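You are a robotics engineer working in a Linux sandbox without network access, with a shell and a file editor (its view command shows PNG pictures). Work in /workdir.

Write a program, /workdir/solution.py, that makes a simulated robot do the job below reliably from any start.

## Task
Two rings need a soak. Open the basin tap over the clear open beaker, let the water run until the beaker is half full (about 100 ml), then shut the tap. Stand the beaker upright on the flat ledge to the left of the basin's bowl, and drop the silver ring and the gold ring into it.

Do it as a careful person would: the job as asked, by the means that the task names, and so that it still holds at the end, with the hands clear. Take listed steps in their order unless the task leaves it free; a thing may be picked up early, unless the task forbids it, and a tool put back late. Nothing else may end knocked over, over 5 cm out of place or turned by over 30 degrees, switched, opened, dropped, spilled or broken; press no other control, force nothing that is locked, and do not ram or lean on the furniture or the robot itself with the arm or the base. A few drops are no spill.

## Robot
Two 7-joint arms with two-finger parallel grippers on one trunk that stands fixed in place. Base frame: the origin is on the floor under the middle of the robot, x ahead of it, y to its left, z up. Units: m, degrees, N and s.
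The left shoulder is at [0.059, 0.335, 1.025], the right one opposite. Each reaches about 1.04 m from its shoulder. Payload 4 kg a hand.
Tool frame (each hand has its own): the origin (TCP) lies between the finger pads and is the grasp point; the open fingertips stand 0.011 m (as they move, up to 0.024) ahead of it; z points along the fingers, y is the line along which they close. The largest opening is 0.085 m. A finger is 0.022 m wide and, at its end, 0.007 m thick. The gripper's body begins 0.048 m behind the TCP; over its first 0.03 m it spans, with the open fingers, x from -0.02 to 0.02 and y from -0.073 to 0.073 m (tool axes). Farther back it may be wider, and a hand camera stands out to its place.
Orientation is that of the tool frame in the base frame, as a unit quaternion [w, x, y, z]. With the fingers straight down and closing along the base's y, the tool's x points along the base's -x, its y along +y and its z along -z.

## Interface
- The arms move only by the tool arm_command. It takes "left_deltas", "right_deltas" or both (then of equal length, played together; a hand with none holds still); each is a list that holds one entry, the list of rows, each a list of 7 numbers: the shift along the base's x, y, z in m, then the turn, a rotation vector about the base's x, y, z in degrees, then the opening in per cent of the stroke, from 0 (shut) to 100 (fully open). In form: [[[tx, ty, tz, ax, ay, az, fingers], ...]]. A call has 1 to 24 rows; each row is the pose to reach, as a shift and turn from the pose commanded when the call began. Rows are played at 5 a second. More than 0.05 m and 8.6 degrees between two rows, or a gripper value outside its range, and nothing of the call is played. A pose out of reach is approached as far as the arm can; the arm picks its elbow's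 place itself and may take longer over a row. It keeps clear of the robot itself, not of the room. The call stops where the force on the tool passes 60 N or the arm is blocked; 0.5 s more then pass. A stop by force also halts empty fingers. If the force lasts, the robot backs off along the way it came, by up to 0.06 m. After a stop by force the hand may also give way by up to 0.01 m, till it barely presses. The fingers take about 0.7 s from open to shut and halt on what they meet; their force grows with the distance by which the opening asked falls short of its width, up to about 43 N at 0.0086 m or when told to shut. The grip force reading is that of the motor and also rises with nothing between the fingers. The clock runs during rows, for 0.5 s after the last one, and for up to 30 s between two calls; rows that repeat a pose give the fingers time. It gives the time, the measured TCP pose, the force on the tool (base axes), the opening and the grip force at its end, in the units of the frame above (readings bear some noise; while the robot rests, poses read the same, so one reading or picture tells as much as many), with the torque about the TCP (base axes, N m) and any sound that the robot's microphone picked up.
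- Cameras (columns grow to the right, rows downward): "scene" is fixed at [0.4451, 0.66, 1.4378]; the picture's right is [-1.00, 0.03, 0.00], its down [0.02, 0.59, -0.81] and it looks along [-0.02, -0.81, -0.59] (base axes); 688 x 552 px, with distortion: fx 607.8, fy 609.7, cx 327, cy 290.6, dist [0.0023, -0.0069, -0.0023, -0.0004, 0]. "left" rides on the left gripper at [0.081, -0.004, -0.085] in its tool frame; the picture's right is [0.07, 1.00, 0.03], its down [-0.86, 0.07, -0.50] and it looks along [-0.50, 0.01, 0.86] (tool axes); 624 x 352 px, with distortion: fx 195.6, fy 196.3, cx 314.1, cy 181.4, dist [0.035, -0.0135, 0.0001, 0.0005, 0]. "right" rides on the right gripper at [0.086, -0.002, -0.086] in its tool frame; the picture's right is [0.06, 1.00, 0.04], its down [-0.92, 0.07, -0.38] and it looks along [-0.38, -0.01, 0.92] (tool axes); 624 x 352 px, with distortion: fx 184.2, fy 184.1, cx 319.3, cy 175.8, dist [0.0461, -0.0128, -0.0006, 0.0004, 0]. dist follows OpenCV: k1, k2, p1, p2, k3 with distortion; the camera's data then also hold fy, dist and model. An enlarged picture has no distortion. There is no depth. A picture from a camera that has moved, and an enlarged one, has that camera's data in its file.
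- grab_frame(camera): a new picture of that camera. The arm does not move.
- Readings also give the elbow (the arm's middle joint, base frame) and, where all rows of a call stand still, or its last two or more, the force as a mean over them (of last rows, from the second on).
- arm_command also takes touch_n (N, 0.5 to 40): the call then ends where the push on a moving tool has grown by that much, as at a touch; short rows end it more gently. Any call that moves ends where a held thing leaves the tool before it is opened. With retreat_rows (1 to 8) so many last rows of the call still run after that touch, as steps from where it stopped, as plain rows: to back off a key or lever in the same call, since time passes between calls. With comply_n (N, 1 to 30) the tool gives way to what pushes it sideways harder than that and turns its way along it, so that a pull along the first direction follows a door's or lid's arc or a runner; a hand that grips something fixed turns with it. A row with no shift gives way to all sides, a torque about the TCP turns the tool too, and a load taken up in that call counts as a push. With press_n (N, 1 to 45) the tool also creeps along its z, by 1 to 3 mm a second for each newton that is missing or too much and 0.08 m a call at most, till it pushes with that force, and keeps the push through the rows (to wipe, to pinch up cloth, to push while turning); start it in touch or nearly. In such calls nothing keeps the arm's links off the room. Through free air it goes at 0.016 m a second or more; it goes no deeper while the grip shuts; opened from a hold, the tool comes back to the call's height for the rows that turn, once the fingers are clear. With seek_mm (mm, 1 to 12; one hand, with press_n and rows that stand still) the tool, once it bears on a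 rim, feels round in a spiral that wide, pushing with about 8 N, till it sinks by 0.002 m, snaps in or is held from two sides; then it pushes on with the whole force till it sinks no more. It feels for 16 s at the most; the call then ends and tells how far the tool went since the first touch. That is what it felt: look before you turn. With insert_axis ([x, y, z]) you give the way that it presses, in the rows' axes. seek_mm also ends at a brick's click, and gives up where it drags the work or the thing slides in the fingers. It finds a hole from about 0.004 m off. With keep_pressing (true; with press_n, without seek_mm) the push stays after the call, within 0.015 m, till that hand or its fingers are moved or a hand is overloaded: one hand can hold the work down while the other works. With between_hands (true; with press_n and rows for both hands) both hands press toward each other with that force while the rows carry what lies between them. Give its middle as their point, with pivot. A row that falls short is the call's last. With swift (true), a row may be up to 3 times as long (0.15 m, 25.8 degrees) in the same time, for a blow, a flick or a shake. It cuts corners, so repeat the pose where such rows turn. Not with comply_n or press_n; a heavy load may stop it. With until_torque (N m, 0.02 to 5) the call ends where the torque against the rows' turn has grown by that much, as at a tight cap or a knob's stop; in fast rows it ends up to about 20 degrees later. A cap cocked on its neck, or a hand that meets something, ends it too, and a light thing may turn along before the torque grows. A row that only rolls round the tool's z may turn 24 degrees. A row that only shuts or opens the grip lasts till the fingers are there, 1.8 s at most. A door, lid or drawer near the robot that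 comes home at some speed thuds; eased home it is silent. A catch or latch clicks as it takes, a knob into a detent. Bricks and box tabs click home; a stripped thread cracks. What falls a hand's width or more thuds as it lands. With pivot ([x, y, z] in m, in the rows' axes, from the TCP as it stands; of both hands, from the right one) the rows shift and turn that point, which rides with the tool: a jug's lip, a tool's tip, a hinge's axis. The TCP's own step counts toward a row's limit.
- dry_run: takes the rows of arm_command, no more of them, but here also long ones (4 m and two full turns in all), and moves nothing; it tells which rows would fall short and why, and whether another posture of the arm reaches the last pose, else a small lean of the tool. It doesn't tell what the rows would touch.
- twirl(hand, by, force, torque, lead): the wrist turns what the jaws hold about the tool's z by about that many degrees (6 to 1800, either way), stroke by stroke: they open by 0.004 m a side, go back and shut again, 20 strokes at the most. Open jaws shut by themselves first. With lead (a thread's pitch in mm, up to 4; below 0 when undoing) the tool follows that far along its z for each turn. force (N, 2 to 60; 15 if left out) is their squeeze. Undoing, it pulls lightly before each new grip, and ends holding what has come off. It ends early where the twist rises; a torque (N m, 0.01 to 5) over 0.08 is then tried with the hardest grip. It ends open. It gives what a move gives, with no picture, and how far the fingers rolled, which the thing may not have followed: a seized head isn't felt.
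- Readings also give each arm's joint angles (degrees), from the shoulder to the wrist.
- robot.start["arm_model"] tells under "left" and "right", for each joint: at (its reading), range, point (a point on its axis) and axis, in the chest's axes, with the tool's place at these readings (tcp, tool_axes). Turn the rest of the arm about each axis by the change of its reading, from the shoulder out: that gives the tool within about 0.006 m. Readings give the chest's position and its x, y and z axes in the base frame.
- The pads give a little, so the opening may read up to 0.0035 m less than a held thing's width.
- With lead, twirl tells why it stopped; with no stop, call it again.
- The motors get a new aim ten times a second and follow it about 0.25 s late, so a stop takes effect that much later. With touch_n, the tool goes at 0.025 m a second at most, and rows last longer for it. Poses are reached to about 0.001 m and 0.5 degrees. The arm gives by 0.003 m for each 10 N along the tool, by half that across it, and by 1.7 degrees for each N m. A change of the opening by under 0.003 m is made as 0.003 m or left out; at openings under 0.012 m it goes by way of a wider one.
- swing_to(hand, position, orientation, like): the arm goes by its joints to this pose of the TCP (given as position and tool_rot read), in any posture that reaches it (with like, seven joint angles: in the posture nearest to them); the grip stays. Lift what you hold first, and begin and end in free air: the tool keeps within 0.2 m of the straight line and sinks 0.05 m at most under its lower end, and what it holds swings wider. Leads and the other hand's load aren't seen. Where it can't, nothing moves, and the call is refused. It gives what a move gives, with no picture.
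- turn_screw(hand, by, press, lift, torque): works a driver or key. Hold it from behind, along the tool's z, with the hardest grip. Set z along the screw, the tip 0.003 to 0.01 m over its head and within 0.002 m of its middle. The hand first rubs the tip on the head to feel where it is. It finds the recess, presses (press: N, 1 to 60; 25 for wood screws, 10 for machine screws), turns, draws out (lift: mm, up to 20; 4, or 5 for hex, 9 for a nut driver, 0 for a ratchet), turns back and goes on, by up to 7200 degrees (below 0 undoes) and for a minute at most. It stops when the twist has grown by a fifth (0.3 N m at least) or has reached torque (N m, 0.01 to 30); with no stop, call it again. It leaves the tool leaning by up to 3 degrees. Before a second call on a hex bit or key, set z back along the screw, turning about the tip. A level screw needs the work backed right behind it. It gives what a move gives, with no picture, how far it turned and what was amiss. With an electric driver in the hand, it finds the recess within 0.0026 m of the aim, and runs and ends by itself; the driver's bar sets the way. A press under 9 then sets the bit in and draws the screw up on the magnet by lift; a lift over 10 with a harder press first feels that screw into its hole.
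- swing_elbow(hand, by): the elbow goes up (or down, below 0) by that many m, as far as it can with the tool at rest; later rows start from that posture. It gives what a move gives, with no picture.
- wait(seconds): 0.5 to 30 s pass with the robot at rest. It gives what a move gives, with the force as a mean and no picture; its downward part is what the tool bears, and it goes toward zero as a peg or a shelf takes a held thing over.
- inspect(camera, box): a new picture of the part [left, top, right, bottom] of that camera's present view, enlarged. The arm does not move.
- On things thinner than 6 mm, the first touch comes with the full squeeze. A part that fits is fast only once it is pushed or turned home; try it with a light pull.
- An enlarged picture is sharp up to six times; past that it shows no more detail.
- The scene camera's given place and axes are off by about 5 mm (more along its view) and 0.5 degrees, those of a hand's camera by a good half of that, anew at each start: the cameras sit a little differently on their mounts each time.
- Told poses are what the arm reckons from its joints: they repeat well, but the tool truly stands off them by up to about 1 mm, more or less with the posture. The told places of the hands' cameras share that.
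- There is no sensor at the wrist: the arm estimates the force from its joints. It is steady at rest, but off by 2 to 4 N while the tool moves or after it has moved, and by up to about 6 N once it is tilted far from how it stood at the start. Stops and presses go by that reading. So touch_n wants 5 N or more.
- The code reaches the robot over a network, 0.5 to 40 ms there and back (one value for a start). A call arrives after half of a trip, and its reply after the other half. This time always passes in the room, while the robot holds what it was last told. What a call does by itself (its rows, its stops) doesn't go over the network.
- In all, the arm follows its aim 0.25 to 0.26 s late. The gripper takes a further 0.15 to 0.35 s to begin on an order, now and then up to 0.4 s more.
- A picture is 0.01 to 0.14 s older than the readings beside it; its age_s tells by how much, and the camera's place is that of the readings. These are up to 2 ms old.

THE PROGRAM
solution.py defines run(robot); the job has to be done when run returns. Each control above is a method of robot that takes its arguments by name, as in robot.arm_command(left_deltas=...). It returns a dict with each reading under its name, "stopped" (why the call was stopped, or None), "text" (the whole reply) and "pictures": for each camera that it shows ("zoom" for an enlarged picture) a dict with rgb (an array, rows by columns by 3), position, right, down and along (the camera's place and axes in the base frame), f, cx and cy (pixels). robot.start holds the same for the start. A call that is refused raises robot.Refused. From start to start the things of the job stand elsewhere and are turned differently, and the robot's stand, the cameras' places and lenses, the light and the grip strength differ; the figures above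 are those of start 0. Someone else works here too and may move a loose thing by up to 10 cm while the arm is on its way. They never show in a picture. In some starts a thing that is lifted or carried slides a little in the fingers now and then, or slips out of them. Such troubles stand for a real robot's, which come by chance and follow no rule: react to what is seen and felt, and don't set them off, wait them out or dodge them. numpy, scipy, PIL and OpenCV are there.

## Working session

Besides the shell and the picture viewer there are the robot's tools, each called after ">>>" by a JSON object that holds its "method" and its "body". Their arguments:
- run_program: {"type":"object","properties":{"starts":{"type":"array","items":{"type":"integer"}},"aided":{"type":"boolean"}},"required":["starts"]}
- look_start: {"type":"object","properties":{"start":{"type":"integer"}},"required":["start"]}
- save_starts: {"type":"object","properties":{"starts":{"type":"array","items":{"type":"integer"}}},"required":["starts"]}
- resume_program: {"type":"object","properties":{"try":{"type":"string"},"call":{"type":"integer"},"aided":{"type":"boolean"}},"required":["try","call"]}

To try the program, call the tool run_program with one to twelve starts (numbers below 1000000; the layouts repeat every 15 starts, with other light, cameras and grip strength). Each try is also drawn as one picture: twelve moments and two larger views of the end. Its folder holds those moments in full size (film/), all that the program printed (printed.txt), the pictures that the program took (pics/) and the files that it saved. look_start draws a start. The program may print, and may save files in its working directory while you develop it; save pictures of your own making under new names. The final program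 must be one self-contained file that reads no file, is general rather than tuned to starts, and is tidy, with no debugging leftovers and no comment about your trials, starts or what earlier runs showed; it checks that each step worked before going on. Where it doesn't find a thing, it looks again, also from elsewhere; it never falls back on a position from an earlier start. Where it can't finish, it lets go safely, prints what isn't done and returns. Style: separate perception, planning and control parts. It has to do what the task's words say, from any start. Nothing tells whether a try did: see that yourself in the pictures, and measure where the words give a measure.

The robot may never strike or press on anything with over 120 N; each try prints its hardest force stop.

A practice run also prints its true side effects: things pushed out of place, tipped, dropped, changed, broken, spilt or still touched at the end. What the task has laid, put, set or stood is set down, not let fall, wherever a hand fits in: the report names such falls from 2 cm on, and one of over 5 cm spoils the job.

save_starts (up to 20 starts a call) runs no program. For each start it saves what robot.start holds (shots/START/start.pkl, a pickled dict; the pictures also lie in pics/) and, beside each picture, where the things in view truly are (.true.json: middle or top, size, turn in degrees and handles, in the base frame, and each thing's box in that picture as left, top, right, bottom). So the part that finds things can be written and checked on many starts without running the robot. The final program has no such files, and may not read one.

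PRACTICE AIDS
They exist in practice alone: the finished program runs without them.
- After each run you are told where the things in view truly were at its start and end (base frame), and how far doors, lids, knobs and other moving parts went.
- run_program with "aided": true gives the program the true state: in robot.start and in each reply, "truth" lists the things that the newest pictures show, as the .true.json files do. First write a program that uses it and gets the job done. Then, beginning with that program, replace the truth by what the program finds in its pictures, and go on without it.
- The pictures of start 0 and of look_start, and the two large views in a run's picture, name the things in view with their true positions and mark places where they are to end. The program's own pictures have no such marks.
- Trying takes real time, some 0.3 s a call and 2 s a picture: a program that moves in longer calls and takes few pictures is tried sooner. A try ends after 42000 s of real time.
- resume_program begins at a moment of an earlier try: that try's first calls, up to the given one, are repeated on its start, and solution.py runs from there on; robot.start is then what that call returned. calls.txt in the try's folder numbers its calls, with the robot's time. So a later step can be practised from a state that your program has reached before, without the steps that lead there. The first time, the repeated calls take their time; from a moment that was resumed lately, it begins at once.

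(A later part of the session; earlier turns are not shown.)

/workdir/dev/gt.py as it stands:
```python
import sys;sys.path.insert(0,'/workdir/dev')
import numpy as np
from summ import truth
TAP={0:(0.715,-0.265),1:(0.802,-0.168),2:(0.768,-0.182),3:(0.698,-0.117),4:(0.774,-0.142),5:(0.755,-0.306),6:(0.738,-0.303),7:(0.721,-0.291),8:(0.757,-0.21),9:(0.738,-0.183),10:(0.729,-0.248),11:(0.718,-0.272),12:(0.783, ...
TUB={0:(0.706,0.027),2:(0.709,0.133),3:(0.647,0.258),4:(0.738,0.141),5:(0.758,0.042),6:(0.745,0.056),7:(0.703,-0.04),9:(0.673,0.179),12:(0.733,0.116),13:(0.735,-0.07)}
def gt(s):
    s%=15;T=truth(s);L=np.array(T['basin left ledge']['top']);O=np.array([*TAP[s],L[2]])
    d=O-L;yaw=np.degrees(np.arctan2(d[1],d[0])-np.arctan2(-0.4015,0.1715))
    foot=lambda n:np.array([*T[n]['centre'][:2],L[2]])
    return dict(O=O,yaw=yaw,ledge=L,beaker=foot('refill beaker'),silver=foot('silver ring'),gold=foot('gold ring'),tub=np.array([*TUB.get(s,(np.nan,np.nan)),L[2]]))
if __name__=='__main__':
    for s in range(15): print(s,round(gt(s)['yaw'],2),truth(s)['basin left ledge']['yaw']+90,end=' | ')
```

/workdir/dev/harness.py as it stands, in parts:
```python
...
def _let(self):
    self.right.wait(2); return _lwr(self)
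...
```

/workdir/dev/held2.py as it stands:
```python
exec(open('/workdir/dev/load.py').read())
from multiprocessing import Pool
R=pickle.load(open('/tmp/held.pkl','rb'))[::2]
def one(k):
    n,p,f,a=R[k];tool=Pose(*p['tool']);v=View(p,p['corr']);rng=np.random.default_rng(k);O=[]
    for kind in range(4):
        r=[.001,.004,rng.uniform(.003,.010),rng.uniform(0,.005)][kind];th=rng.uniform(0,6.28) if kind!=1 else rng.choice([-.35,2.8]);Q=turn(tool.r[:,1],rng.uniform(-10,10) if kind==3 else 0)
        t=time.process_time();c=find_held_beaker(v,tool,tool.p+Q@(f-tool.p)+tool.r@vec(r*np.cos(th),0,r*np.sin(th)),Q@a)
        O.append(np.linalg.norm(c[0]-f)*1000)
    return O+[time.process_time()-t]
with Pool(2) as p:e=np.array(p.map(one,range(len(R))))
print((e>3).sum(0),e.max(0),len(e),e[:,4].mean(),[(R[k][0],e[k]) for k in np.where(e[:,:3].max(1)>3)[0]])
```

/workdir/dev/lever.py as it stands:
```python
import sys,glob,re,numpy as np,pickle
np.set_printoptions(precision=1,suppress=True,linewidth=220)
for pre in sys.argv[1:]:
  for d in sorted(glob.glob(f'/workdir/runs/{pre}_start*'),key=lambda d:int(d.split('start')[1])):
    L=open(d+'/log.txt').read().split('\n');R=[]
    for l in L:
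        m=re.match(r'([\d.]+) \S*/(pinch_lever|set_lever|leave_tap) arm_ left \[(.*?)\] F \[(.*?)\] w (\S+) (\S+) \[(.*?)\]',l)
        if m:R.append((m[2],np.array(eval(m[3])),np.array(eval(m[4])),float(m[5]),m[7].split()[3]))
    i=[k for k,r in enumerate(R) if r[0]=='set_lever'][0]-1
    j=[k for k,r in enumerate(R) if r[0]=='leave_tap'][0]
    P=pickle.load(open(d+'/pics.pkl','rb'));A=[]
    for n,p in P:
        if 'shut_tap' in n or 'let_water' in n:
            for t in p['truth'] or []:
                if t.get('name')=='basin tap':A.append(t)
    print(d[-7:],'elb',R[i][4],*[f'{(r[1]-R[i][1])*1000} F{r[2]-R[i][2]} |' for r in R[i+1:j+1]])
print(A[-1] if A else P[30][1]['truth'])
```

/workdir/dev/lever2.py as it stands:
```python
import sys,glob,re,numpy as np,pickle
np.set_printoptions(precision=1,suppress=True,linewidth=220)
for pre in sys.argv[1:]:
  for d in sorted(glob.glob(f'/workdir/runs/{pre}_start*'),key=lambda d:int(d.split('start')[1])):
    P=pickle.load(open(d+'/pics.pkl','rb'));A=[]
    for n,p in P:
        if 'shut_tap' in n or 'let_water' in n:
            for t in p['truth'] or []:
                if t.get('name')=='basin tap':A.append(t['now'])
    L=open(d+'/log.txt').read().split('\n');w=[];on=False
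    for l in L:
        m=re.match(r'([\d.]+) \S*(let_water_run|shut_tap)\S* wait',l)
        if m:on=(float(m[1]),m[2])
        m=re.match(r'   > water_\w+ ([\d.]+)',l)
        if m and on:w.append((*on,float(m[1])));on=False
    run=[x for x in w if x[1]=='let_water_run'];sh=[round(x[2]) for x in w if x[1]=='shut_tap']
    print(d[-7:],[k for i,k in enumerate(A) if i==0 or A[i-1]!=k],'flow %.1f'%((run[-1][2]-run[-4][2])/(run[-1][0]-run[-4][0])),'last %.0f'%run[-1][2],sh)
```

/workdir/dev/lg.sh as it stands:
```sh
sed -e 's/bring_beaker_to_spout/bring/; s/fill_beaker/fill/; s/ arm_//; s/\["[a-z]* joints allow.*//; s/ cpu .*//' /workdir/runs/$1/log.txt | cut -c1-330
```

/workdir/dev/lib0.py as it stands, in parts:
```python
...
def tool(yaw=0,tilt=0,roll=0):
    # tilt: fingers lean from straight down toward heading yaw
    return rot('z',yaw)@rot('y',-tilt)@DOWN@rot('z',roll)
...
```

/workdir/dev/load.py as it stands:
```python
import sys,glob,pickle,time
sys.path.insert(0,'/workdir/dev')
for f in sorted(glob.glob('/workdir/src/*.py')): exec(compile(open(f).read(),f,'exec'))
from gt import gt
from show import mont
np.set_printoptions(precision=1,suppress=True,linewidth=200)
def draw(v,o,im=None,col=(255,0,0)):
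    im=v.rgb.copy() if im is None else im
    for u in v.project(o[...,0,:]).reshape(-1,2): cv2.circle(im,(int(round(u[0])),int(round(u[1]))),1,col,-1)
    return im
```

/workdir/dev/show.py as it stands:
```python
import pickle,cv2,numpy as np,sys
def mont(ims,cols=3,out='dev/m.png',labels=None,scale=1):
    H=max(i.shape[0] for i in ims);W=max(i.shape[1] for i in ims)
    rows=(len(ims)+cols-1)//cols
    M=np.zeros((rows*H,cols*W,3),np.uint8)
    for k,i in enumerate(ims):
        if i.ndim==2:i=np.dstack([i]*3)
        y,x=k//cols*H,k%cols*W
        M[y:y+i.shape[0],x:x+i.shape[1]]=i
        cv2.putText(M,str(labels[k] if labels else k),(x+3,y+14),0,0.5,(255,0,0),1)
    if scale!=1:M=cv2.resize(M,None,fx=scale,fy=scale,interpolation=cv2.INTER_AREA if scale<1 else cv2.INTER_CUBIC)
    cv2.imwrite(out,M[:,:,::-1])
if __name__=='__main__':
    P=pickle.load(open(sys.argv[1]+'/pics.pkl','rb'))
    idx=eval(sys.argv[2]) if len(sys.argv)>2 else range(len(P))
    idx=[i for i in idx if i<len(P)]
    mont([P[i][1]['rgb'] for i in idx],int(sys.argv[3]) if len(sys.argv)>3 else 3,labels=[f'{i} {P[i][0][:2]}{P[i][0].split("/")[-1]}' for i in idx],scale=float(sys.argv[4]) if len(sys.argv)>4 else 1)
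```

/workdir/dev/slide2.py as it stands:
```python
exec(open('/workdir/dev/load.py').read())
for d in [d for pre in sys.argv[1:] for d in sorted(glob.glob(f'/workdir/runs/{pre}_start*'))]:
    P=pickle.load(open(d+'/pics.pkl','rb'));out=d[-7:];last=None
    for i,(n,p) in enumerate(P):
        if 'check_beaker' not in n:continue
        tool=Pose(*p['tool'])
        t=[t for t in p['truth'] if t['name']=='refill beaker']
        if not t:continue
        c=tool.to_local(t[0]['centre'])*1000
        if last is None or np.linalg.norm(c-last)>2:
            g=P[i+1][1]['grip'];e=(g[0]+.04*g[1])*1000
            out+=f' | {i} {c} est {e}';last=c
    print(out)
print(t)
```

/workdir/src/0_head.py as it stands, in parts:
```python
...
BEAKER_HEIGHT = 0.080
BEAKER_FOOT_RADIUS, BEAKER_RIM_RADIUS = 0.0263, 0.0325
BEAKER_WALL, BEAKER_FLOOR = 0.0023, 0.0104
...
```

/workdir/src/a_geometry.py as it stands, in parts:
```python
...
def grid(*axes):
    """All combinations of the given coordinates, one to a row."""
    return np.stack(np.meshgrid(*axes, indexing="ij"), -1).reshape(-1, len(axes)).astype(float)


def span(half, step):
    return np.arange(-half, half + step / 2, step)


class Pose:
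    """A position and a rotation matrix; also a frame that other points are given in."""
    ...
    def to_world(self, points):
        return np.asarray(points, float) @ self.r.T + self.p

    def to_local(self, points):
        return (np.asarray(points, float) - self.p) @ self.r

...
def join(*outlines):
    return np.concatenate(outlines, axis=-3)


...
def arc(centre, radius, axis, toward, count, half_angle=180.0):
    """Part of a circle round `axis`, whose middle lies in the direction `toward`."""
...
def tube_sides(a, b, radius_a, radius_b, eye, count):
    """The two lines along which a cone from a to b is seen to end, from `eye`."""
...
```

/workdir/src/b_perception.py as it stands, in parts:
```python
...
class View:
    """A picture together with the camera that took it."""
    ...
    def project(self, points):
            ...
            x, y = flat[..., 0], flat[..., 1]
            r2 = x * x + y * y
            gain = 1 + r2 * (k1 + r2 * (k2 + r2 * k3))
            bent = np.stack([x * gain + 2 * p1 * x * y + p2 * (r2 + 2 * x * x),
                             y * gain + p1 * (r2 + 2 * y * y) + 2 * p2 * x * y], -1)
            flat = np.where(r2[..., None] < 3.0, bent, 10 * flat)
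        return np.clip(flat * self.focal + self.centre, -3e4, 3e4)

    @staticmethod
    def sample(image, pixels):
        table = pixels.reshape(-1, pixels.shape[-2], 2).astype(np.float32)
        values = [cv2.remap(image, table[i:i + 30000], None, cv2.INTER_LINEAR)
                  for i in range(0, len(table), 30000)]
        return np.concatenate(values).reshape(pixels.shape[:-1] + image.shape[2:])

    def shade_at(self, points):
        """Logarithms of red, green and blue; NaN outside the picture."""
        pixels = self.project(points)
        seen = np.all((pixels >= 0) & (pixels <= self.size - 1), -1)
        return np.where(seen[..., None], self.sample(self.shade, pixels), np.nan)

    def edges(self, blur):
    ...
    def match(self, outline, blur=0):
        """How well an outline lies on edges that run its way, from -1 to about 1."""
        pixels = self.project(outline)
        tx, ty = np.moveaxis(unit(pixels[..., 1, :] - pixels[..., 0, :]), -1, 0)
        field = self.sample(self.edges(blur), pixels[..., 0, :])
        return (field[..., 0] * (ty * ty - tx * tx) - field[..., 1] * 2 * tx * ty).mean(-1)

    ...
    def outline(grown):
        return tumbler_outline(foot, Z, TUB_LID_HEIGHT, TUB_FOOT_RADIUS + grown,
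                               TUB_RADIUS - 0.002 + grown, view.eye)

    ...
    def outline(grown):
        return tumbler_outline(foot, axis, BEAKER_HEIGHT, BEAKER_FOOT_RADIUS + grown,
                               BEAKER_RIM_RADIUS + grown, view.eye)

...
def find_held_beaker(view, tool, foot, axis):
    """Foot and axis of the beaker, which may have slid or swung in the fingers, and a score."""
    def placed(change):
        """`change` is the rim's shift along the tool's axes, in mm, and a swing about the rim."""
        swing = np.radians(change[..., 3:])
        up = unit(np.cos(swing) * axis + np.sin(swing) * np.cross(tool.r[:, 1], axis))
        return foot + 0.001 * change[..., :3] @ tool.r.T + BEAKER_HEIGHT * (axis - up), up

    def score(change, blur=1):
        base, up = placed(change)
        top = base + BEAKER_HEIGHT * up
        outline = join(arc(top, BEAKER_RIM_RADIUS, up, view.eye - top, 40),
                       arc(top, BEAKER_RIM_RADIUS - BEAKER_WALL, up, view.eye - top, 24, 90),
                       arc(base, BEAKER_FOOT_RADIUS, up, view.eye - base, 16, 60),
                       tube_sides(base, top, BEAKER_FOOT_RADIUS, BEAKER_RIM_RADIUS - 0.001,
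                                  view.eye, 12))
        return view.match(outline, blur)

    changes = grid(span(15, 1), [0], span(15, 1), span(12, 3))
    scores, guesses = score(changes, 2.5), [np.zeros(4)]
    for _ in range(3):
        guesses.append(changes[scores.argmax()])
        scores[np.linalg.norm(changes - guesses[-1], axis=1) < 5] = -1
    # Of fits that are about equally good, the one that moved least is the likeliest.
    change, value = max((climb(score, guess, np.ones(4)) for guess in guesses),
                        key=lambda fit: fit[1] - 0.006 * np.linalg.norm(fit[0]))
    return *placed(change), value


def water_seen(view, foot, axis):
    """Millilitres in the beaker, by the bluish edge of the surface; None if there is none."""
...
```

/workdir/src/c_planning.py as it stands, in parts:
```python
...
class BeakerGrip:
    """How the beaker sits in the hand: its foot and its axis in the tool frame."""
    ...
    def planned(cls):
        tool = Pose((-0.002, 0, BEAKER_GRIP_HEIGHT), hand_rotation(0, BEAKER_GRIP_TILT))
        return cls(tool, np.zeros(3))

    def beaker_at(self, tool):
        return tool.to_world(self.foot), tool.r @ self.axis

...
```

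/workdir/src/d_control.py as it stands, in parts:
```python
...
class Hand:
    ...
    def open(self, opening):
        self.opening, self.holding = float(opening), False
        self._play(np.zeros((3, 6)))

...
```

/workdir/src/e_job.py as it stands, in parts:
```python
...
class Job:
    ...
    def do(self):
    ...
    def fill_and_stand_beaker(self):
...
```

```bash
cd /workdir && python dev/an.py 012; python dev/lever.py 012 | head -8; python dev/lever2.py 012; python dev/slide2.py 012 | head -8
```

```text
start21 basin 0.97 cam 0.69 tap 0.42 tub 1.08 bk [0.6  0.64 0.79] held 0.43 ring 0.7 1.14 chg [0.09 0.31] W 78/101 slope 0.94 jump 19
start23 basin 1.15 cam 0.7 tap 0.44 tub 1.09 bk [0.56 0.62 0.72] held 0.43 ring 0.5 1.11 chg [0.08 0.22] W 122/113 slope 0.96 jump 11
start28 basin 0.83 cam 0.67 tap 0.41 tub 1.08 bk [0.2  0.67 0.69] held 0.52 ring 0.44 1.19 chg [0.05 0.19] W 122/105 slope 0.83 jump 22
start29 basin 0.85 cam 0.7 tap 0.44 tub 1.02 bk [0.06 0.69 0.7 ] held 0.47 ring 0.68 1.09 chg [0.13 0.26] W 106/105 slope 0.90 jump 25
start30 basin 0.99 cam 0.64 tap 0.39 tub 1.14 bk [0.69 0.72 0.9 ] held 0.46 ring 0.59 1.26 chg [0.22 0.24] W 60/96 slope 0.97 jump 35
start31 basin 1.19 cam 0.66 tap 0.42 tub 1.02 bk [0.71 0.72 0.85] held 0.4 ring 0.77 1.31 chg [0.1  0.26] W 113/99 slope 0.79 jump 37
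start32 basin 1.1 cam 0.72 tap 0.45 tub 1.14 bk [0.17 0.69 0.72] held 0.39 ring 0.59 1.26 chg [0.11 0.1 ] W 109/103 slope 0.87 jump 19
start33 basin 1.08 cam 0.7 tap 0.46 tub 0.96 bk [0.7  0.75 0.85] held 0.46 ring 0.66 1.13 chg [0.08 0.35] W 123/99 slope 0.88 jump 30
start21 elb 42 [ 1.  -0.4  4.6] F[ 0.7 -2.8 -1.7] | [-0.6  0.7 -1.8] F[-0.3 -1.1  4.3] | [-0.7  1.  -2.5] F[-1.4 -0.9  5.4] | [-0.5  1.4 -2.8] F[ 0.6 -0.4  0.2] |
start23 elb 60 [ 1.  -0.3  3.8] F[ 1.8 -1.4 -3.1] | [ 1.4 -0.4  6. ] F[ 1.  -0.1 -3.1] | [-0.6  0.3 -2. ] F[-1.9  1.1  6.2] | [-0.8  0.4 -2.8] F[-1.4  0.6  7.4] | [-1.3  0.6 -3.4] F[-2.9  2.   8.1] | [-1.3  0.5 -3.5] F[ 0.6 -0.5  0.3] |
start28 elb 46 [ 0.8 -0.6  4. ] F[-0.3  1.4 -2.4] | [-0.4  0.3 -2.2] F[-1.4  3.1  3.4] | [-0.7  0.2 -2.8] F[-2.1  3.5  4.8] | [-0.7  0.3 -2.8] F[1.2 0.4 0.3] |
start29 elb 67 [1.  0.2 3.7] F[-0.   0.4 -3.5] | [-1.   0.  -2.3] F[-2.6  2.8  4.9] | [-1.   0.2 -3.1] F[-0.7  0.9  5.7] | [-1.   0.2 -3.2] F[ 0.3  0.5 -0.3] |
start30 elb 60 [ 0.9 -0.4  4.5] F[-2.1 -0.7 -2.4] | [-1.   0.7 -2.2] F[-2.  -1.7  4.8] | [-1.2  0.6 -2.7] F[-3.7  0.4  6.9] | [-1.1  1.  -2.9] F[-0.7 -0.2 -0.4] |
start31 elb 54 [ 1.  -0.3  4.7] F[ 0.6  0.1 -0.5] | [-0.7  0.9 -2. ] F[-1.9  2.1  4.2] | [-0.7  0.5 -2.7] F[-2.9  1.8  6.5] | [-0.7  0.5 -2.8] F[ 0.1 -1.2 -0.4] |
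start32 elb 58 [1.3 0.4 5.7] F[ 0.5 -1.3 -4.2] | [-0.6  0.7 -2.2] F[-2.  -0.6  4.7] | [-0.9  0.8 -3.1] F[-2.5  0.4  6.8] | [-0.7  0.8 -4. ] F[-0.4  0.5  1.1] |
start33 elb 85 [0.8 0.  4.4] F[ 1.8 -1.7 -3.9] | [-1.   0.3 -2.2] F[-1.1  0.6  6.5] | [-0.8  0.2 -2.6] F[ 1.1 -0.6  7. ] | [-0.8  0.2 -2.6] F[ 1.2 -0.5  0.7] |
start21 [2.6, 2.7, 2.8, 2.9, -0.0] flow 5.2 last 99 [101]
start23 [2.0, 2.1, 2.3, 2.4, 3.6, 3.7, 3.8, 3.9, -0.0] flow 10.3 last 86 [113, 113]
start28 [2.2, 2.3, 2.4, 2.5, 2.6, 2.7, 2.8, 2.9, -0.0] flow 5.2 last 102 [105]
start29 [2.5, 2.8, 2.9, 3.0, 3.1, 3.2, 3.3, -0.0] flow 6.4 last 101 [105]
start30 [2.7, 2.8, 2.9, -0.0] flow 5.2 last 96 [96]
start31 [2.7, 2.8, 2.9, -0.0] flow 5.9 last 99 [99]
start32 [4.0, 4.1, 4.2, 4.3, -0.0] flow 9.6 last 94 [103]
start33 [2.6, 2.7, 2.8, 2.9, 3.0, 3.1, -0.0] flow 5.6 last 97 [99]
start21 | 11 [-11.6   0.1   5.8] est [-10.6   0.5   4.2] | 13 [-6.  -0.5  3.8] est [-5.4 -0.1  2.9] | 38 [-3.8  0.1  2.7] est [-3.1  0.1  1.9]
start23 | 11 [-11.4   1.1   4.7] est [-9.8 -0.   4.5]
start28 | 13 [-10.5   1.    3.5] est [-9.   0.4  2.8]
start29 | 13 [-10.6   0.1   5.6] est [-9.8 -0.1  4.2]
start30 | 11 [-11.4   2.8   5.8] est [-9.2  0.2  4.4] | 34 [-12.2   1.3   4.5] est [-9.2  0.1  4. ]
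start31 | 11 [-10.3  -0.1   3.9] est [-10.2  -0.1   3.6]
start32 | 13 [-10.3   1.    6.3] est [-9.9  0.4  4.2] | 15 [-10.8   1.1   4.2] est [-9.9  0.1  3.8] | 33 [-5.4  1.8  3.6] est [-4.5  0.   2.6]
start33 | 11 [-10.2  -0.    4.9] est [-9.5  0.3  3. ]
```

```bash
cd /workdir && cat > dev/wl.sh <<'E'
sh dev/lg.sh $1 | sed -n '/let_water_run/,/leave_tap/p' | sed 's/do.fill_and_stand_beaker.fill.//; s/_let.let_water_run/run/; s/.*PIC/PIC/; s/\(wait\) right \[[^]]*\] F \[[^,]*,[^,]*,\([^]]*\)\].*/\1\2/; s/   > find_held_beaker//; s/   > water_seen \(......\|None\).*/\1;/; s/ w 0.02.*/;/' | tr '\n' ' ' | tr ';' '\n' | sed 's/  */ /g'
E
sh dev/wl.sh 012_start23
```

```text
77.5 run/set_lever left [0.6896, -0.18, 0.9525] F [0.1, -1.0, -2.7]
 78.5 run wait -0.08 PIC 18 right [ 0.6454 -0.2108 0.7843] [-0.0044 0.0004 1. ] 0.4673 None
 79.9 run wait -0.1 PIC 19 right [ 0.6454 -0.2107 0.7844] [-0.0042 0.0005 1. ] 0.4552 1.3350
 81.4 run wait -0.15 PIC 20 right [ 0.6453 -0.2107 0.7844] [-0.0039 0.001 1. ] 0.4266 6.6750
 82.7 run wait -0.17 PIC 21 right [ 0.6531 -0.2038 0.7821] [-0.077 -0.081 0.9937] 0.4918 None
 84.0 run/set_lever left [0.69, -0.1801, 0.9547] F [-0.7, 0.3, -2.7]
 85.0 run wait -0.25 PIC 22 right [ 0.6531 -0.2038 0.782 ] [-0.077 -0.081 0.9937] 0.4831 None
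 86.5 run wait -0.36 PIC 23 right [ 0.6531 -0.2038 0.782 ] [-0.077 -0.081 0.9937] 0.472 None
 87.9 run wait -0.45 PIC 24 right [ 0.6531 -0.2038 0.782 ] [-0.077 -0.081 0.9937] 0.4726 28.702
 89.3 run wait -0.58 PIC 25 right [ 0.6531 -0.2039 0.7821] [-0.0766 -0.0805 0.9938] 0.4597 42.720
 90.7 run wait -0.67 PIC 26 right [ 0.6531 -0.204 0.782 ] [-0.0762 -0.0801 0.9939] 0.4756 None
 92.1 run wait -0.77 PIC 27 right [ 0.6531 -0.204 0.7818] [-0.0762 -0.0801 0.9939] 0.4743 73.425
 93.5 run wait -0.89 PIC 28 right [ 0.6531 -0.204 0.7818] [-0.0761 -0.0801 0.9939] 0.4848 86.107
 94.9 run wait -1.04 PIC 29 right [ 0.6531 -0.204 0.7819] [-0.0761 -0.08 0.9939] 0.476 None
 97.2 shut_tap/set_lever left [0.688, -0.1794, 0.9467] F [-3.6, 1.5, 6.6]
 PIC 30 right [ 0.653 -0.204 0.7819] [-0.0762 -0.0802 0.9939] 0.47 None
 98.3 shut_tap/set_lever left [0.6878, -0.1793, 0.9459] F [-3.1, 1.0, 7.7]
 101.8 shut_tap wait -1.25 PIC 31 right [ 0.6503 -0.2062 0.7822] [-0.0515 -0.0538 0.9972] 0.4832 113.47
 PIC 32 right [ 0.6503 -0.2062 0.7822] [-0.0515 -0.0538 0.9972] 0.4827 113.47
 103.6 shut_tap/set_lever left [0.6873, -0.1791, 0.9453] F [-4.6, 2.4, 8.4]
 107.1 shut_tap wait -1.26 PIC 33 right [ 0.6502 -0.2062 0.7822] [-0.0514 -0.0538 0.9972] 0.4756 113.47
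 109.7 leave_tap left [0.6873, -0.1792, 0.9452] F [-1.14, -0.12, 0.69] w 0.0485 0.1 [ 52 48 14 73 27 15 -47] 
```

```bash
cd /workdir && cat > dev/held_show.py <<'E'
exec(open('/workdir/dev/load.py').read())
ims=[]
for k in sys.argv[1:]:
    d,i,j=k.split(':');P=pickle.load(open(f'runs/{d}/pics.pkl','rb'));p=P[int(i)][1];tool=Pose(*p['tool']);g=P[int(j)+1][1]['grip']
    f,up=tool.to_world(g[0]),tool.r@g[1];v=View(p,p['corr']);top=f+BEAKER_HEIGHT*up;base=f
    o=join(arc(top, BEAKER_RIM_RADIUS, up, v.eye - top, 40),arc(top, BEAKER_RIM_RADIUS - BEAKER_WALL, up, v.eye - top, 24, 90),arc(base, BEAKER_FOOT_RADIUS, up, v.eye - base, 16, 60),tube_sides(base, top, BEAKER_FOOT_RADIUS, BEAKER_RIM_RADIUS - 0.001,v.eye, 12))
    ims+=[draw(v,o)[:,112:512]]
mont(ims,2,scale=1.6)
E
python dev/held_show.py 012_start23:21:20 012_start23:21:21
```

```text
(no output)
```

View /workdir/dev/m.png

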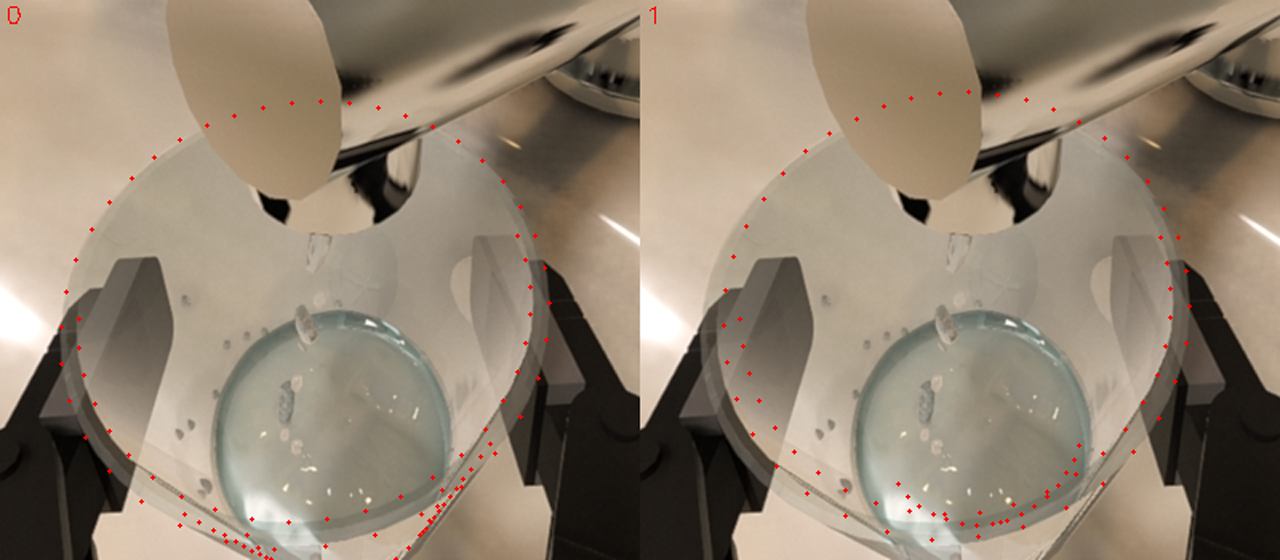

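```bash
cd /workdir && python - <<'E'
s=open('src/b_perception.py').read()
a=s.index("    def score(change, blur=1):")
b=s.index("    changes = grid(span(15, 1)")
s=s[:a]+'''    def outline(change):
        base, up = placed(change)
        top = base + BEAKER_HEIGHT * up
        return join(arc(top, BEAKER_RIM_RADIUS, up, view.eye - top, 40),
                    arc(top, BEAKER_RIM_RADIUS - BEAKER_WALL, up, view.eye - top, 24, 90),
                    arc(base, BEAKER_FOOT_RADIUS, up, view.eye - base, 16, 60),
                    tube_sides(base, top, BEAKER_FOOT_RADIUS, BEAKER_RIM_RADIUS - 0.001,
                               view.eye, 12))

    def score(change, blur=1):
        fit = view.match(outline(change)[..., in_view, :, :], blur)
        return fit - 0.003 * np.abs(change[..., 3])

    in_view = view.shows(view.project(outline(np.zeros(4))[:, 0]))
'''+s[b:]
s=s.replace('''        pixels = self.project(points)
        seen = np.all((pixels >= 0) & (pixels <= self.size - 1), -1)
        return np.where(seen[..., None], self.sample(self.shade, pixels), np.nan)
''','''        pixels = self.project(points)
        return np.where(self.shows(pixels)[..., None], self.sample(self.shade, pixels), np.nan)
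''')
s=s.replace('''    @staticmethod
    def sample(''','''    def shows(self, pixels):
        return np.all((pixels >= 0) & (pixels <= self.size - 1), -1)

    @staticmethod
    def sample(''')
open('src/b_perception.py','w').write(s)
E
time python dev/held.py 011 012; python dev/held2.py
```

```text
start20 tilt 70.1..70.7 dz 1.0..1.7 s 0.39 [97, 97, 95, 96, 95, 93] err [0.7 0.1 0.1 0.1]
start21 tilt 71.3..72.3 dz 4.6..8.5 s 0.45 [116, 125, 126, 126, 125, 125, 125, 126] err [0.  0.1 0.2 0.1]
start22 tilt 69.9..70.7 dz 1.7..2.2 s 0.44 [104, 104, 105, 103, 103, 103] err [0.  0.  0.  0.1]
start23 tilt 69.5..69.7 dz 0.6..1.0 s 0.49 [100, 100, 101, 99, 100, 100] err [0.  0.1 0.2 0.  0.4]
start24 tilt 70.1..71.0 dz 0.5..1.7 s 0.44 [101, 101, 101, 101, 100, 100] err [0.1 0.  0.1 0. ]
start25 tilt 70.6..70.8 dz 2.3..3.2 s 0.47 [99, 99, 97, 98, 97, 96] err [0.1 0.  0.  0.3]
start26 tilt 70.7..72.1 dz 0.7..6.0 s 0.41 [103, 103, 101, 102, 101, 101] err [0.1 0.  1.2 0. ]
start27 tilt 69.8..70.8 dz 1.4..2.3 s 0.47 [100, 100, 101, 100, 100, 98] err [0.4 0.1 0.7 0. ]
start21 tilt 70.4..73.3 dz 1.4..9.1 s 0.42 [101, 101, 100, 100, 101, 100] err [0.  0.2 0.2 0. ]
start23 tilt 69.6..70.0 dz 0.6..1.1 s 0.48 [116, 116, 116, 116, 116, 117, 116, 116] err [0.  0.1 0.1 0.1]
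start28 tilt 69.7..70.8 dz 2.7..3.1 s 0.52 [105, 105, 104, 104, 104, 104] err [1.3 0.  0.1 7.9]
start29 tilt 70.1..70.5 dz 0.5..1.5 s 0.48 [105, 105, 104, 105, 105, 104] err [0.2 0.2 0.1 0. ]
start30 tilt 69.2..70.4 dz 1.0..1.8 s 0.46 [96, 96, 96, 96, 96, 95] err [ 0.  13.   0.2  0.1]
start31 tilt 68.8..71.6 dz 1.0..2.9 s 0.40 [111, 111, 111, 109, 108, 107] err [0.2 0.  0.  0.1]
start32 tilt 70.4..75.8 dz 1.1..7.0 s 0.39 [107, 103, 101, 101, 101, 102] err [0.  0.1 0. ]
start33 tilt 70.3..70.9 dz 2.0..3.1 s 0.46 [99, 99, 99, 99, 99, 99] err [0.6 0.  0.  0.1]
[0 0 0 4 0] [ 2.5  2.9  2.4 10.4  0.5] 170 0.38098585387058825 []
real	1m39.535s
user	3m0.355s
sys	0m11.494s
```

```bash
cd /workdir && cat > dev/held3.py <<'E'
exec(open('/workdir/dev/load.py').read())
for d in sys.argv[1:]:
    P=pickle.load(open(f'/workdir/runs/{d}/pics.pkl','rb'));g=None
    for i,(n,p) in enumerate(P):
        if 'check_beaker' not in n:continue
        t=[t for t in p['truth'] if t['name']=='refill beaker'][0];tool=Pose(*p['tool']);v=View(p,p['corr'])
        if g is None:g=BeakerGrip.planned();g.foot,g.axis=p['grip']
        f,a,s=find_held_beaker(v,tool,*g.beaker_at(tool));g=BeakerGrip(tool,f,a);o=P[i+1][1]['grip']
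        if 'let_' in n and i%3:continue
        print(i,t['tilt'],tool.to_local(t['centre'])*1000,'new',(g.foot+.04*g.axis)*1000,'%.1f s %.2f w %s'%(np.degrees(np.arctan2(g.axis[0],-g.axis[2])),s,round(water_seen(v,f,a) or -1)),'old',(o[0]+.04*o[1])*1000,'%.1f'%np.degrees(np.arctan2(o[1][0],-o[1][2])),'tool %.1f'%np.degrees(np.arccos(-tool.r[2,2])))
E
python dev/held3.py 012_start31 012_start32; python dev/held_show.py 012_start31:36:36 012_start32:28:28
```

```text
11 0 [-10.3  -0.1   3.9] new [-10.2  -0.1   3.6] 70.2 s 0.46 w -1 old [-10.2  -0.1   3.6] 70.2 tool 70.2
12 0 [-10.6   0.1   3.8] new [-10.3   0.6   3.7] 70.4 s 0.48 w -1 old [-10.3   0.6   3.7] 70.4 tool 70.2
13 1 [-10.7   0.5   4.2] new [-9.8 -0.   3.2] 70.6 s 0.50 w -1 old [-9.9 -0.   3.7] 70.1 tool 70.2
14 0 [-11.2   0.2   3.9] new [-10.    0.3   3.4] 70.7 s 0.49 w -1 old [-10.    0.3   3.4] 70.7 tool 70.3
15 0 [-10.3   0.1   3.8] new [-10.2   0.2   4. ] 69.6 s 0.44 w -1 old [-10.1   0.2   4. ] 69.6 tool 70.6
16 0 [-10.3   0.1   3.8] new [-9.9  0.2  3.8] 69.6 s 0.43 w -1 old [-9.9  0.2  3.7] 69.6 tool 70.6
18 0 [-10.7   0.6   3.3] new [-10.8   0.2   3.8] 69.3 s 0.48 w 1 old [-10.8   0.2   3.8] 69.3 tool 70.6
21 0 [-10.7   0.6   3.3] new [-10.7   0.2   3.8] 69.4 s 0.48 w 25 old [-10.7   0.2   3.8] 69.4 tool 70.6
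24 0 [-10.6   0.6   3.3] new [-10.5   0.2   3.8] 69.8 s 0.46 w 49 old [-10.5   0.3   3.8] 69.8 tool 70.6
27 0 [-10.6   0.6   3.3] new [-10.6   0.2   4. ] 70.0 s 0.45 w 71 old [-10.5   0.2   3.9] 70.0 tool 70.6
30 0 [-10.6   0.6   3.3] new [-10.7  -0.1   3.4] 69.4 s 0.47 w 95 old [-10.6   0.8   9.3] 63.0 tool 70.6
33 0 [-10.3  -0.    4. ] new [-10.6  -0.1   3.8] 69.0 s 0.50 w 111 old [-8.3 -0.   7.9] 63.0 tool 70.6
34 0 [-10.7   0.7   3.4] new [-10.7   0.2   3.9] 68.8 s 0.51 w 111 old [-8.5  0.3  8.1] 63.0 tool 70.6
36 7 [-11.1   0.3   3.5] new [-10.    0.2   3.7] 68.9 s 0.52 w 111 old [-10.    0.2   3.7] 68.9 tool 63.0
37 2 [-10.9  -0.5   3.7] new [-10.1   0.1   3.3] 69.2 s 0.53 w 109 old [-10.1   0.    3.3] 69.2 tool 68.7
38 2 [-9.4 -0.   4.1] new [-8.8  0.1  3.4] 71.5 s 0.43 w 108 old [-8.8  0.1  3.4] 71.5 tool 69.1
39 1 [-9.7 -0.5  4.5] new [-8.8  0.4  3.3] 71.6 s 0.40 w 107 old [-8.9  0.4  3.3] 71.6 tool 71.7
13 0 [-10.3   1.    6.3] new [-9.9  0.4  4.2] 70.5 s 0.54 w -1 old [-9.9  0.4  4.2] 70.5 tool 69.9
14 0 [-10.8   0.7   6. ] new [-10.3  -0.    4.1] 70.7 s 0.55 w -1 old [-10.3  -0.    4.1] 70.7 tool 70.5
15 1 [-10.8   1.1   4.2] new [-9.9  0.1  3.8] 70.6 s 0.52 w -1 old [-9.9  0.1  3.8] 70.6 tool 70.5
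16 1 [-11.4   0.9   3.9] new [-9.9  0.   4. ] 70.6 s 0.48 w -1 old [-9.9  0.   4. ] 70.6 tool 70.9
17 0 [-11.7   1.    4.1] new [-10.   -0.1   4. ] 70.5 s 0.50 w -1 old [-10.1  -0.1   4. ] 70.5 tool 70.1
18 0 [-10.8   1.    3.7] new [-10.1  -0.2   3.9] 70.6 s 0.50 w -1 old [-10.1  -0.2   3.9] 70.5 tool 70.1
21 0 [-11.5   0.9   4.2] new [-10.4  -0.1   4.2] 70.5 s 0.48 w 26 old [-10.4  -0.2   4.2] 70.5 tool 70.1
24 0 [-11.5   1.    4.2] new [-10.3  -0.2   4.2] 70.6 s 0.48 w 66 old [-10.3  -0.2   4.2] 70.6 tool 70.1
27 0 [-11.5   1.    4.2] new [-10.5  -0.2   4.4] 70.5 s 0.50 w 107 old [-10.5  -0.2   4.4] 70.5 tool 70.1
28 0 [-11.6   1.2   4.3] new [-10.6  -0.1   4.2] 70.6 s 0.50 w 103 old [-10.6  -0.1   4.2] 70.6 tool 70.1
30 1 [-11.2   1.    4.1] new [-9.8 -0.1  4.3] 70.4 s 0.46 w 101 old [-9.8 -0.1  4.3] 70.3 tool 70.8
31 2 [-11.    1.1   3.1] new [-9.8 -0.4  3.5] 72.7 s 0.48 w 101 old [-9.8 -0.4  3.5] 72.7 tool 70.7
32 1 [-11.2   2.1   4.3] new [-9.7 -0.   3.5] 72.7 s 0.52 w 101 old [-9.7 -0.   3.5] 72.7 tool 72.7
33 3 [-5.4  1.8  3.6] new [-4.6  0.1  2.4] 75.8 s 0.39 w 102 old [-4.5  0.   2.6] 76.3 tool 72.5
```

View /workdir/dev/m.png

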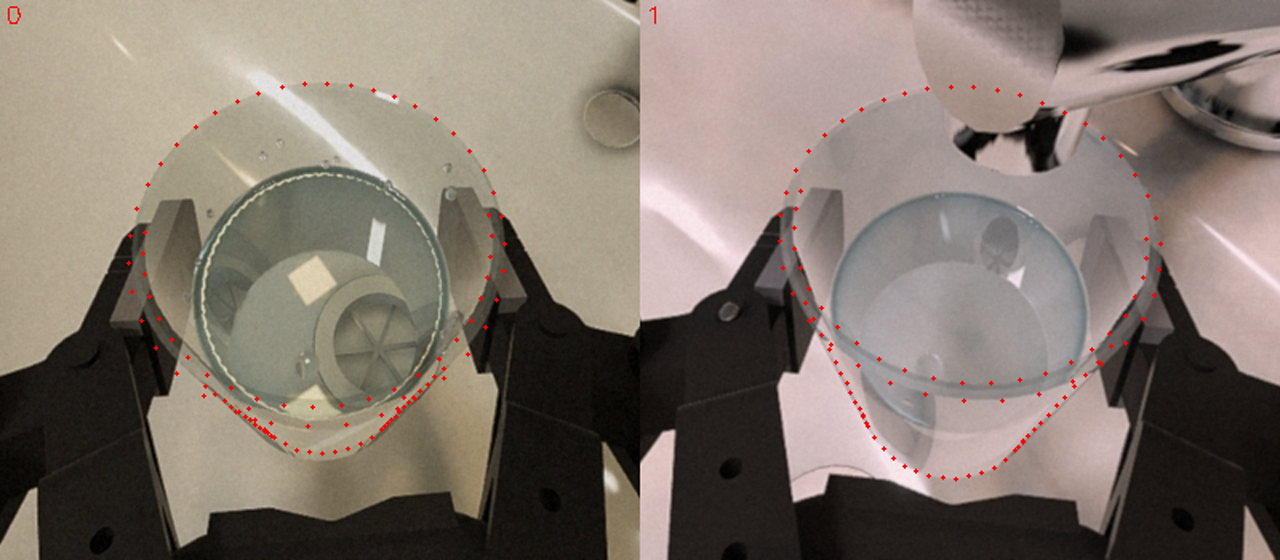

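```bash
cd /workdir && sed -i 's/return fit - 0.003 \* np.abs(change\[..., 3\])/return fit - np.minimum(0.03 * np.abs(change[..., 3]), 0.07)/' src/b_perception.py && time python dev/held.py 009 010 011 012 | cut -c1-140
```

```text
_start0 tilt 69.6..70.2 dz 0.6..1.8 s 0.48 [101, 101, 100, 99, 99, 98] err [0.5 0.  0.  0. ]
_start1 tilt 70.7..70.8 dz 1.4..2.2 s 0.48 [101, 101, 100, 100, 100, 101] err [0.1 0.1 6.2 0.2 0. ]
_start2 tilt 69.9..70.1 dz 0.3..0.8 s 0.48 [100, 100, 99, 99, 99, 99] err [0.  0.2 0.1 0.  0. ]
_start3 tilt 70.7..70.8 dz 2.4..3.4 s 0.50 [102, 102, 101, 102, 99, 101] err [0.  0.1 0.1 0. ]
_start4 tilt 70.2..70.4 dz 2.6..3.3 s 0.46 [104, 105, 103, 103, 102, 102] err [1.3 0.1 0.1 0. ]
_start5 tilt 69.8..70.3 dz 1.2..1.7 s 0.45 [101, 101, 101, 101, 101, 100] err [0.3 0.  0.  0. ]
start10 tilt 69.6..70.7 dz 1.9..6.1 s 0.45 [97, 97, 97, 97, 97, 97] err [0.  0.1 0.  0. ]
start11 tilt 70.9..71.2 dz 0.4..1.4 s 0.47 [104, 104, 103, 103, 102, 101] err [0.  0.2 0.1 0.1]
start12 tilt 69.7..70.0 dz 1.4..2.3 s 0.47 [99, 99, 97, 97, 97, 99] err [0.1 0.1 0.2 0.2]
start13 tilt 70.6..71.1 dz 2.3..3.1 s 0.48 [99, 99, 98, 98, 98, 98] err [0.3 0.1 0.1 0.1]
start14 tilt 70.8..71.0 dz 1.3..2.7 s 0.49 [99, 99, 99, 98, 99, 99] err [0.1 0.  0.  0.1]
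_start6 tilt 69.3..70.0 dz 1.6..2.1 s 0.49 [106, 106, 103, 104, 104, 105] err [0.1 0.6 0.  0.1]
_start7 tilt 70.4..70.7 dz -0.1..1.5 s 0.48 [100, 100, 98, 98, 97, 97] err [0.2 0.1 0.3 7.9]
_start8 tilt 69.6..70.3 dz 1.2..2.5 s 0.43 [100, 100, 99, 99, 100, 99] err [0.  4.6 0.  0. ]
_start9 tilt 70.8..71.6 dz 3.0..4.4 s 0.46 [101, 101, 100, 100, 100, 99] err [0.1 0.1 0.1 0.2]
start20 tilt 70.4..70.7 dz 1.0..1.7 s 0.39 [97, 97, 95, 96, 95, 93] err [0.8 0.  0.  0.1]
start21 tilt 71.2..72.3 dz 4.7..8.5 s 0.44 [116, 125, 126, 126, 125, 125, 125, 126] err [0.1 0.1 0.4 0. ]
start22 tilt 70.5..70.6 dz 1.7..2.1 s 0.46 [104, 104, 103, 103, 103, 103] err [0.1 0.1 0.  0. ]
start23 tilt 69.5..69.7 dz 0.6..1.1 s 0.49 [100, 100, 101, 99, 99, 100] err [0.  0.1 0.  0.  0.4]
start24 tilt 70.3..70.8 dz 0.4..1.6 s 0.44 [101, 101, 101, 101, 100, 100] err [0.1 0.1 0.  0.1]
start25 tilt 70.2..70.8 dz 2.3..3.4 s 0.46 [99, 99, 97, 98, 97, 96] err [0.  0.  0.1 0.2]
start26 tilt 70.3..72.0 dz 0.7..6.1 s 0.38 [106, 106, 101, 102, 101, 101] err [0.6 0.5 0.2 0.1]
start27 tilt 70.1..70.7 dz 1.4..2.2 s 0.46 [100, 100, 101, 100, 101, 98] err [ 1.5 12.3  0.3  0. ]
start21 tilt 70.5..71.8 dz 1.4..8.6 s 0.38 [101, 101, 100, 100, 100, 103] err [0.1 0.3 0.6 0.1]
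start23 tilt 69.7..69.9 dz 0.6..1.1 s 0.48 [116, 116, 116, 116, 116, 117, 116, 117] err [0.  0.  0.1 0.1]
start28 tilt 69.9..70.8 dz 2.7..3.2 s 0.51 [105, 105, 104, 104, 105, 104] err [1.2 0.  0.1 8.4]
start29 tilt 70.1..70.4 dz 0.5..1.5 s 0.48 [105, 105, 104, 105, 105, 104] err [ 0.2  0.1 11.2  0.1]
start30 tilt 70.1..70.3 dz 0.9..1.8 s 0.45 [97, 97, 95, 96, 96, 95] err [ 0.3 13.1  0.5  0.1]
start31 tilt 68.9..70.2 dz 1.0..3.5 s 0.33 [111, 111, 111, 109, 109, 107] err [0.5 0.  0.1 0.1]
start32 tilt 70.4..76.3 dz 1.1..7.0 s 0.32 [107, 103, 101, 101, 101, 101] err [0.  0.6 0. ]
start33 tilt 70.5..70.8 dz 2.1..3.0 s 0.46 [100, 100, 99, 99, 99, 99] err [1.  0.1 1.  0.1]
real	3m9.437s
user	5m40.513s
sys	0m20.768s
```

```bash
cd /workdir && sed -i 's/return fit - np.minimum(0.03 \* np.abs(change\[..., 3\]), 0.07)/return fit - 0.007 * np.abs(change[..., 3])/' src/b_perception.py && cat > dev/held4.py <<'E'
exec(open('/workdir/dev/load.py').read())
from multiprocessing import Pool
_c=climb;FITS=[]
def climb(*a):
    r=_c(*a);FITS.append(r);return r
def one(d):
    P=pickle.load(open(d+'/pics.pkl','rb'));g=None;M=[];T=[];S=[]
    for i,(n,p) in enumerate(P):
        if 'check_beaker' not in n:continue
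        tool=Pose(*p['tool']);v=View(p,p['corr'])
        if g is None:g=BeakerGrip.planned();g.foot,g.axis=p['grip']
        FITS.clear();f,a,s=find_held_beaker(v,tool,*g.beaker_at(tool));g=BeakerGrip(tool,f,a);S.append(s)
        T.append(np.degrees(np.arctan2(g.axis[0],-g.axis[2])))
        F=sorted([(x[1]-.006*np.linalg.norm(x[0]),x[0]) for x in FITS],key=lambda x:-x[0])
        o=[x for x in F if np.linalg.norm(x[1]-F[0][1])>3.5]
        if o:M.append((round(F[0][0]-o[0][0],3),i,F[0][1],o[0][1]))
    M.sort(key=lambda x:x[0])
    return d[-11:]+f' tilt {min(T):.1f}..{max(T):.1f} s {min(S):.2f} '+' '.join(map(str,M[0]))
D=[d for pre in sys.argv[1:] for d in sorted(glob.glob(f'/workdir/runs/{pre}_start*'))]
with Pool(2) as p:print('\n'.join(p.map(one,D)))
E
time python dev/held4.py 009 010 011 012
```

```text
/009_start0 tilt 69.5..70.2 s 0.49 0.136 19 [-0.1 -0.  -0.   0. ] [-5.7  0.7  3.7 -0.5]
/009_start1 tilt 70.6..70.9 s 0.49 0.123 37 [ 0.4  0.1 -0.2  0. ] [-2.6  1.1  0.3  7.4]
/009_start2 tilt 69.8..70.2 s 0.48 0.114 29 [-0. -0.  0. -0.] [-4.2  0.8  3.  -0.3]
/009_start3 tilt 70.7..71.0 s 0.50 0.101 18 [ 0.1 -0.   0.1  0. ] [-3.3  0.8  2.6 -0.2]
/009_start4 tilt 69.3..70.5 s 0.46 0.052 18 [ 0.1  0.  -0.  -0. ] [ 3.4 -0.5 -2.4 -0. ]
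/009_start5 tilt 69.7..70.4 s 0.45 0.101 34 [ 0.2 -0.1  0.2  0. ] [-9.5 -0.2  4.1  0.8]
010_start10 tilt 69.4..70.7 s 0.45 0.134 37 [ 0.1  0.1  0.4 -0.1] [-13.6   0.3   6.5   0.4]
010_start11 tilt 70.9..71.3 s 0.48 0.095 18 [ 0.1 -0.   0.1  0. ] [-3.3  1.   3.2 -0.4]
010_start12 tilt 69.6..70.1 s 0.47 0.082 30 [-0.1 -0.   0.  -0. ] [ 3.2 -0.7 -2.4 -0. ]
010_start13 tilt 70.7..71.3 s 0.48 0.088 21 [ 0.1  0.  -0.  -0. ] [ 3.9 -0.1 -3.   0.8]
010_start14 tilt 70.9..71.0 s 0.49 0.115 14 [-0.  -0.1  0.2 -0. ] [ 3.2 -0.3 -2.2  0.4]
/010_start6 tilt 68.7..70.6 s 0.49 0.09 33 [ 0.2 -0.4  0.6 -1. ] [-1.4 -0.2 -0.5  5.4]
/010_start7 tilt 70.5..70.8 s 0.48 0.055 36 [ 1.4  0.1 -0.7  0.2] [ 1.   0.2 -2.8  3. ]
/010_start8 tilt 69.4..70.5 s 0.44 0.069 32 [ 0.5 -0.4 -0.4 -0.8] [-1.1 -0.4 -1.5  5.5]
/010_start9 tilt 70.8..71.6 s 0.47 0.105 11 [ 2.4  0.1 -4.  -0.6] [-3.2 -0.  -2.1  0.2]
011_start20 tilt 70.2..70.7 s 0.39 0.126 42 [ 0.6 -0.2  2.8  0.1] [-7.8  0.9  5.1 -0. ]
011_start21 tilt 71.3..72.3 s 0.45 0.057 13 [ 4.  -0.5 -2.8 -1.3] [-3.6 -0.3  0.1 -0.7]
011_start22 tilt 70.5..70.7 s 0.46 0.108 30 [-0.1  0.1  0.  -0. ] [-4.   0.2  1.9  0.2]
011_start23 tilt 69.5..69.7 s 0.49 0.105 24 [ 0.  0. -0.  0.] [-0.1  0.  -0.4  5.7]
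011_start24 tilt 70.2..71.0 s 0.44 0.057 40 [ 0.1  0.1 -0.3 -0.1] [-9.6 -0.   3.7  0.6]
011_start25 tilt 70.1..70.8 s 0.47 0.103 23 [0. 0. 0. 0.] [-3.4  0.9  2.7 -0.2]
011_start26 tilt 70.7..72.1 s 0.41 0.105 11 [ 0.2  0.5 -2.1 -0.5] [-7.4  0.5  0.8  0.2]
011_start27 tilt 69.8..70.8 s 0.47 0.138 11 [ 1.4  0.  -1.3 -0.4] [-7.3 -0.1  2.   0.5]
012_start21 tilt 70.5..71.9 s 0.38 0.034 38 [ 2.2  0.2 -1.6 -0. ] [ 3.6  0.3  0.8 -2.5]
012_start23 tilt 69.5..70.0 s 0.48 0.112 11 [ 0.4 -0.1 -1.9  0.5] [-2. -0. -1.  6.]
012_start28 tilt 69.7..70.8 s 0.52 0.092 37 [ 0.1 -0.1 -0.   0.3] [-1.6  0.3  0.5  5.9]
012_start29 tilt 70.1..70.4 s 0.48 0.1 17 [-0.2  0.2  0.5 -0.2] [ 3.2 -0.3 -1.9  0.3]
012_start30 tilt 69.3..70.4 s 0.45 0.062 18 [-0.7  0.3 -0.3  0.5] [ 2.7 -0.1 -1.7  0.3]
012_start31 tilt 68.9..71.5 s 0.40 0.07 39 [-0.   0.2  0.  -0. ] [-6.3 -1.4  3.3  0.2]
012_start32 tilt 70.5..75.8 s 0.38 0.104 26 [-0.1  0.   0.   0. ] [-5.5  1.1  4.  -0.3]
012_start33 tilt 70.3..70.9 s 0.46 0.073 16 [-0.4  0.1 -0.1  0.1] [ 3.1 -0.7 -2.8  0.3]
real	2m36.984s
user	4m42.469s
sys	0m16.765s
```

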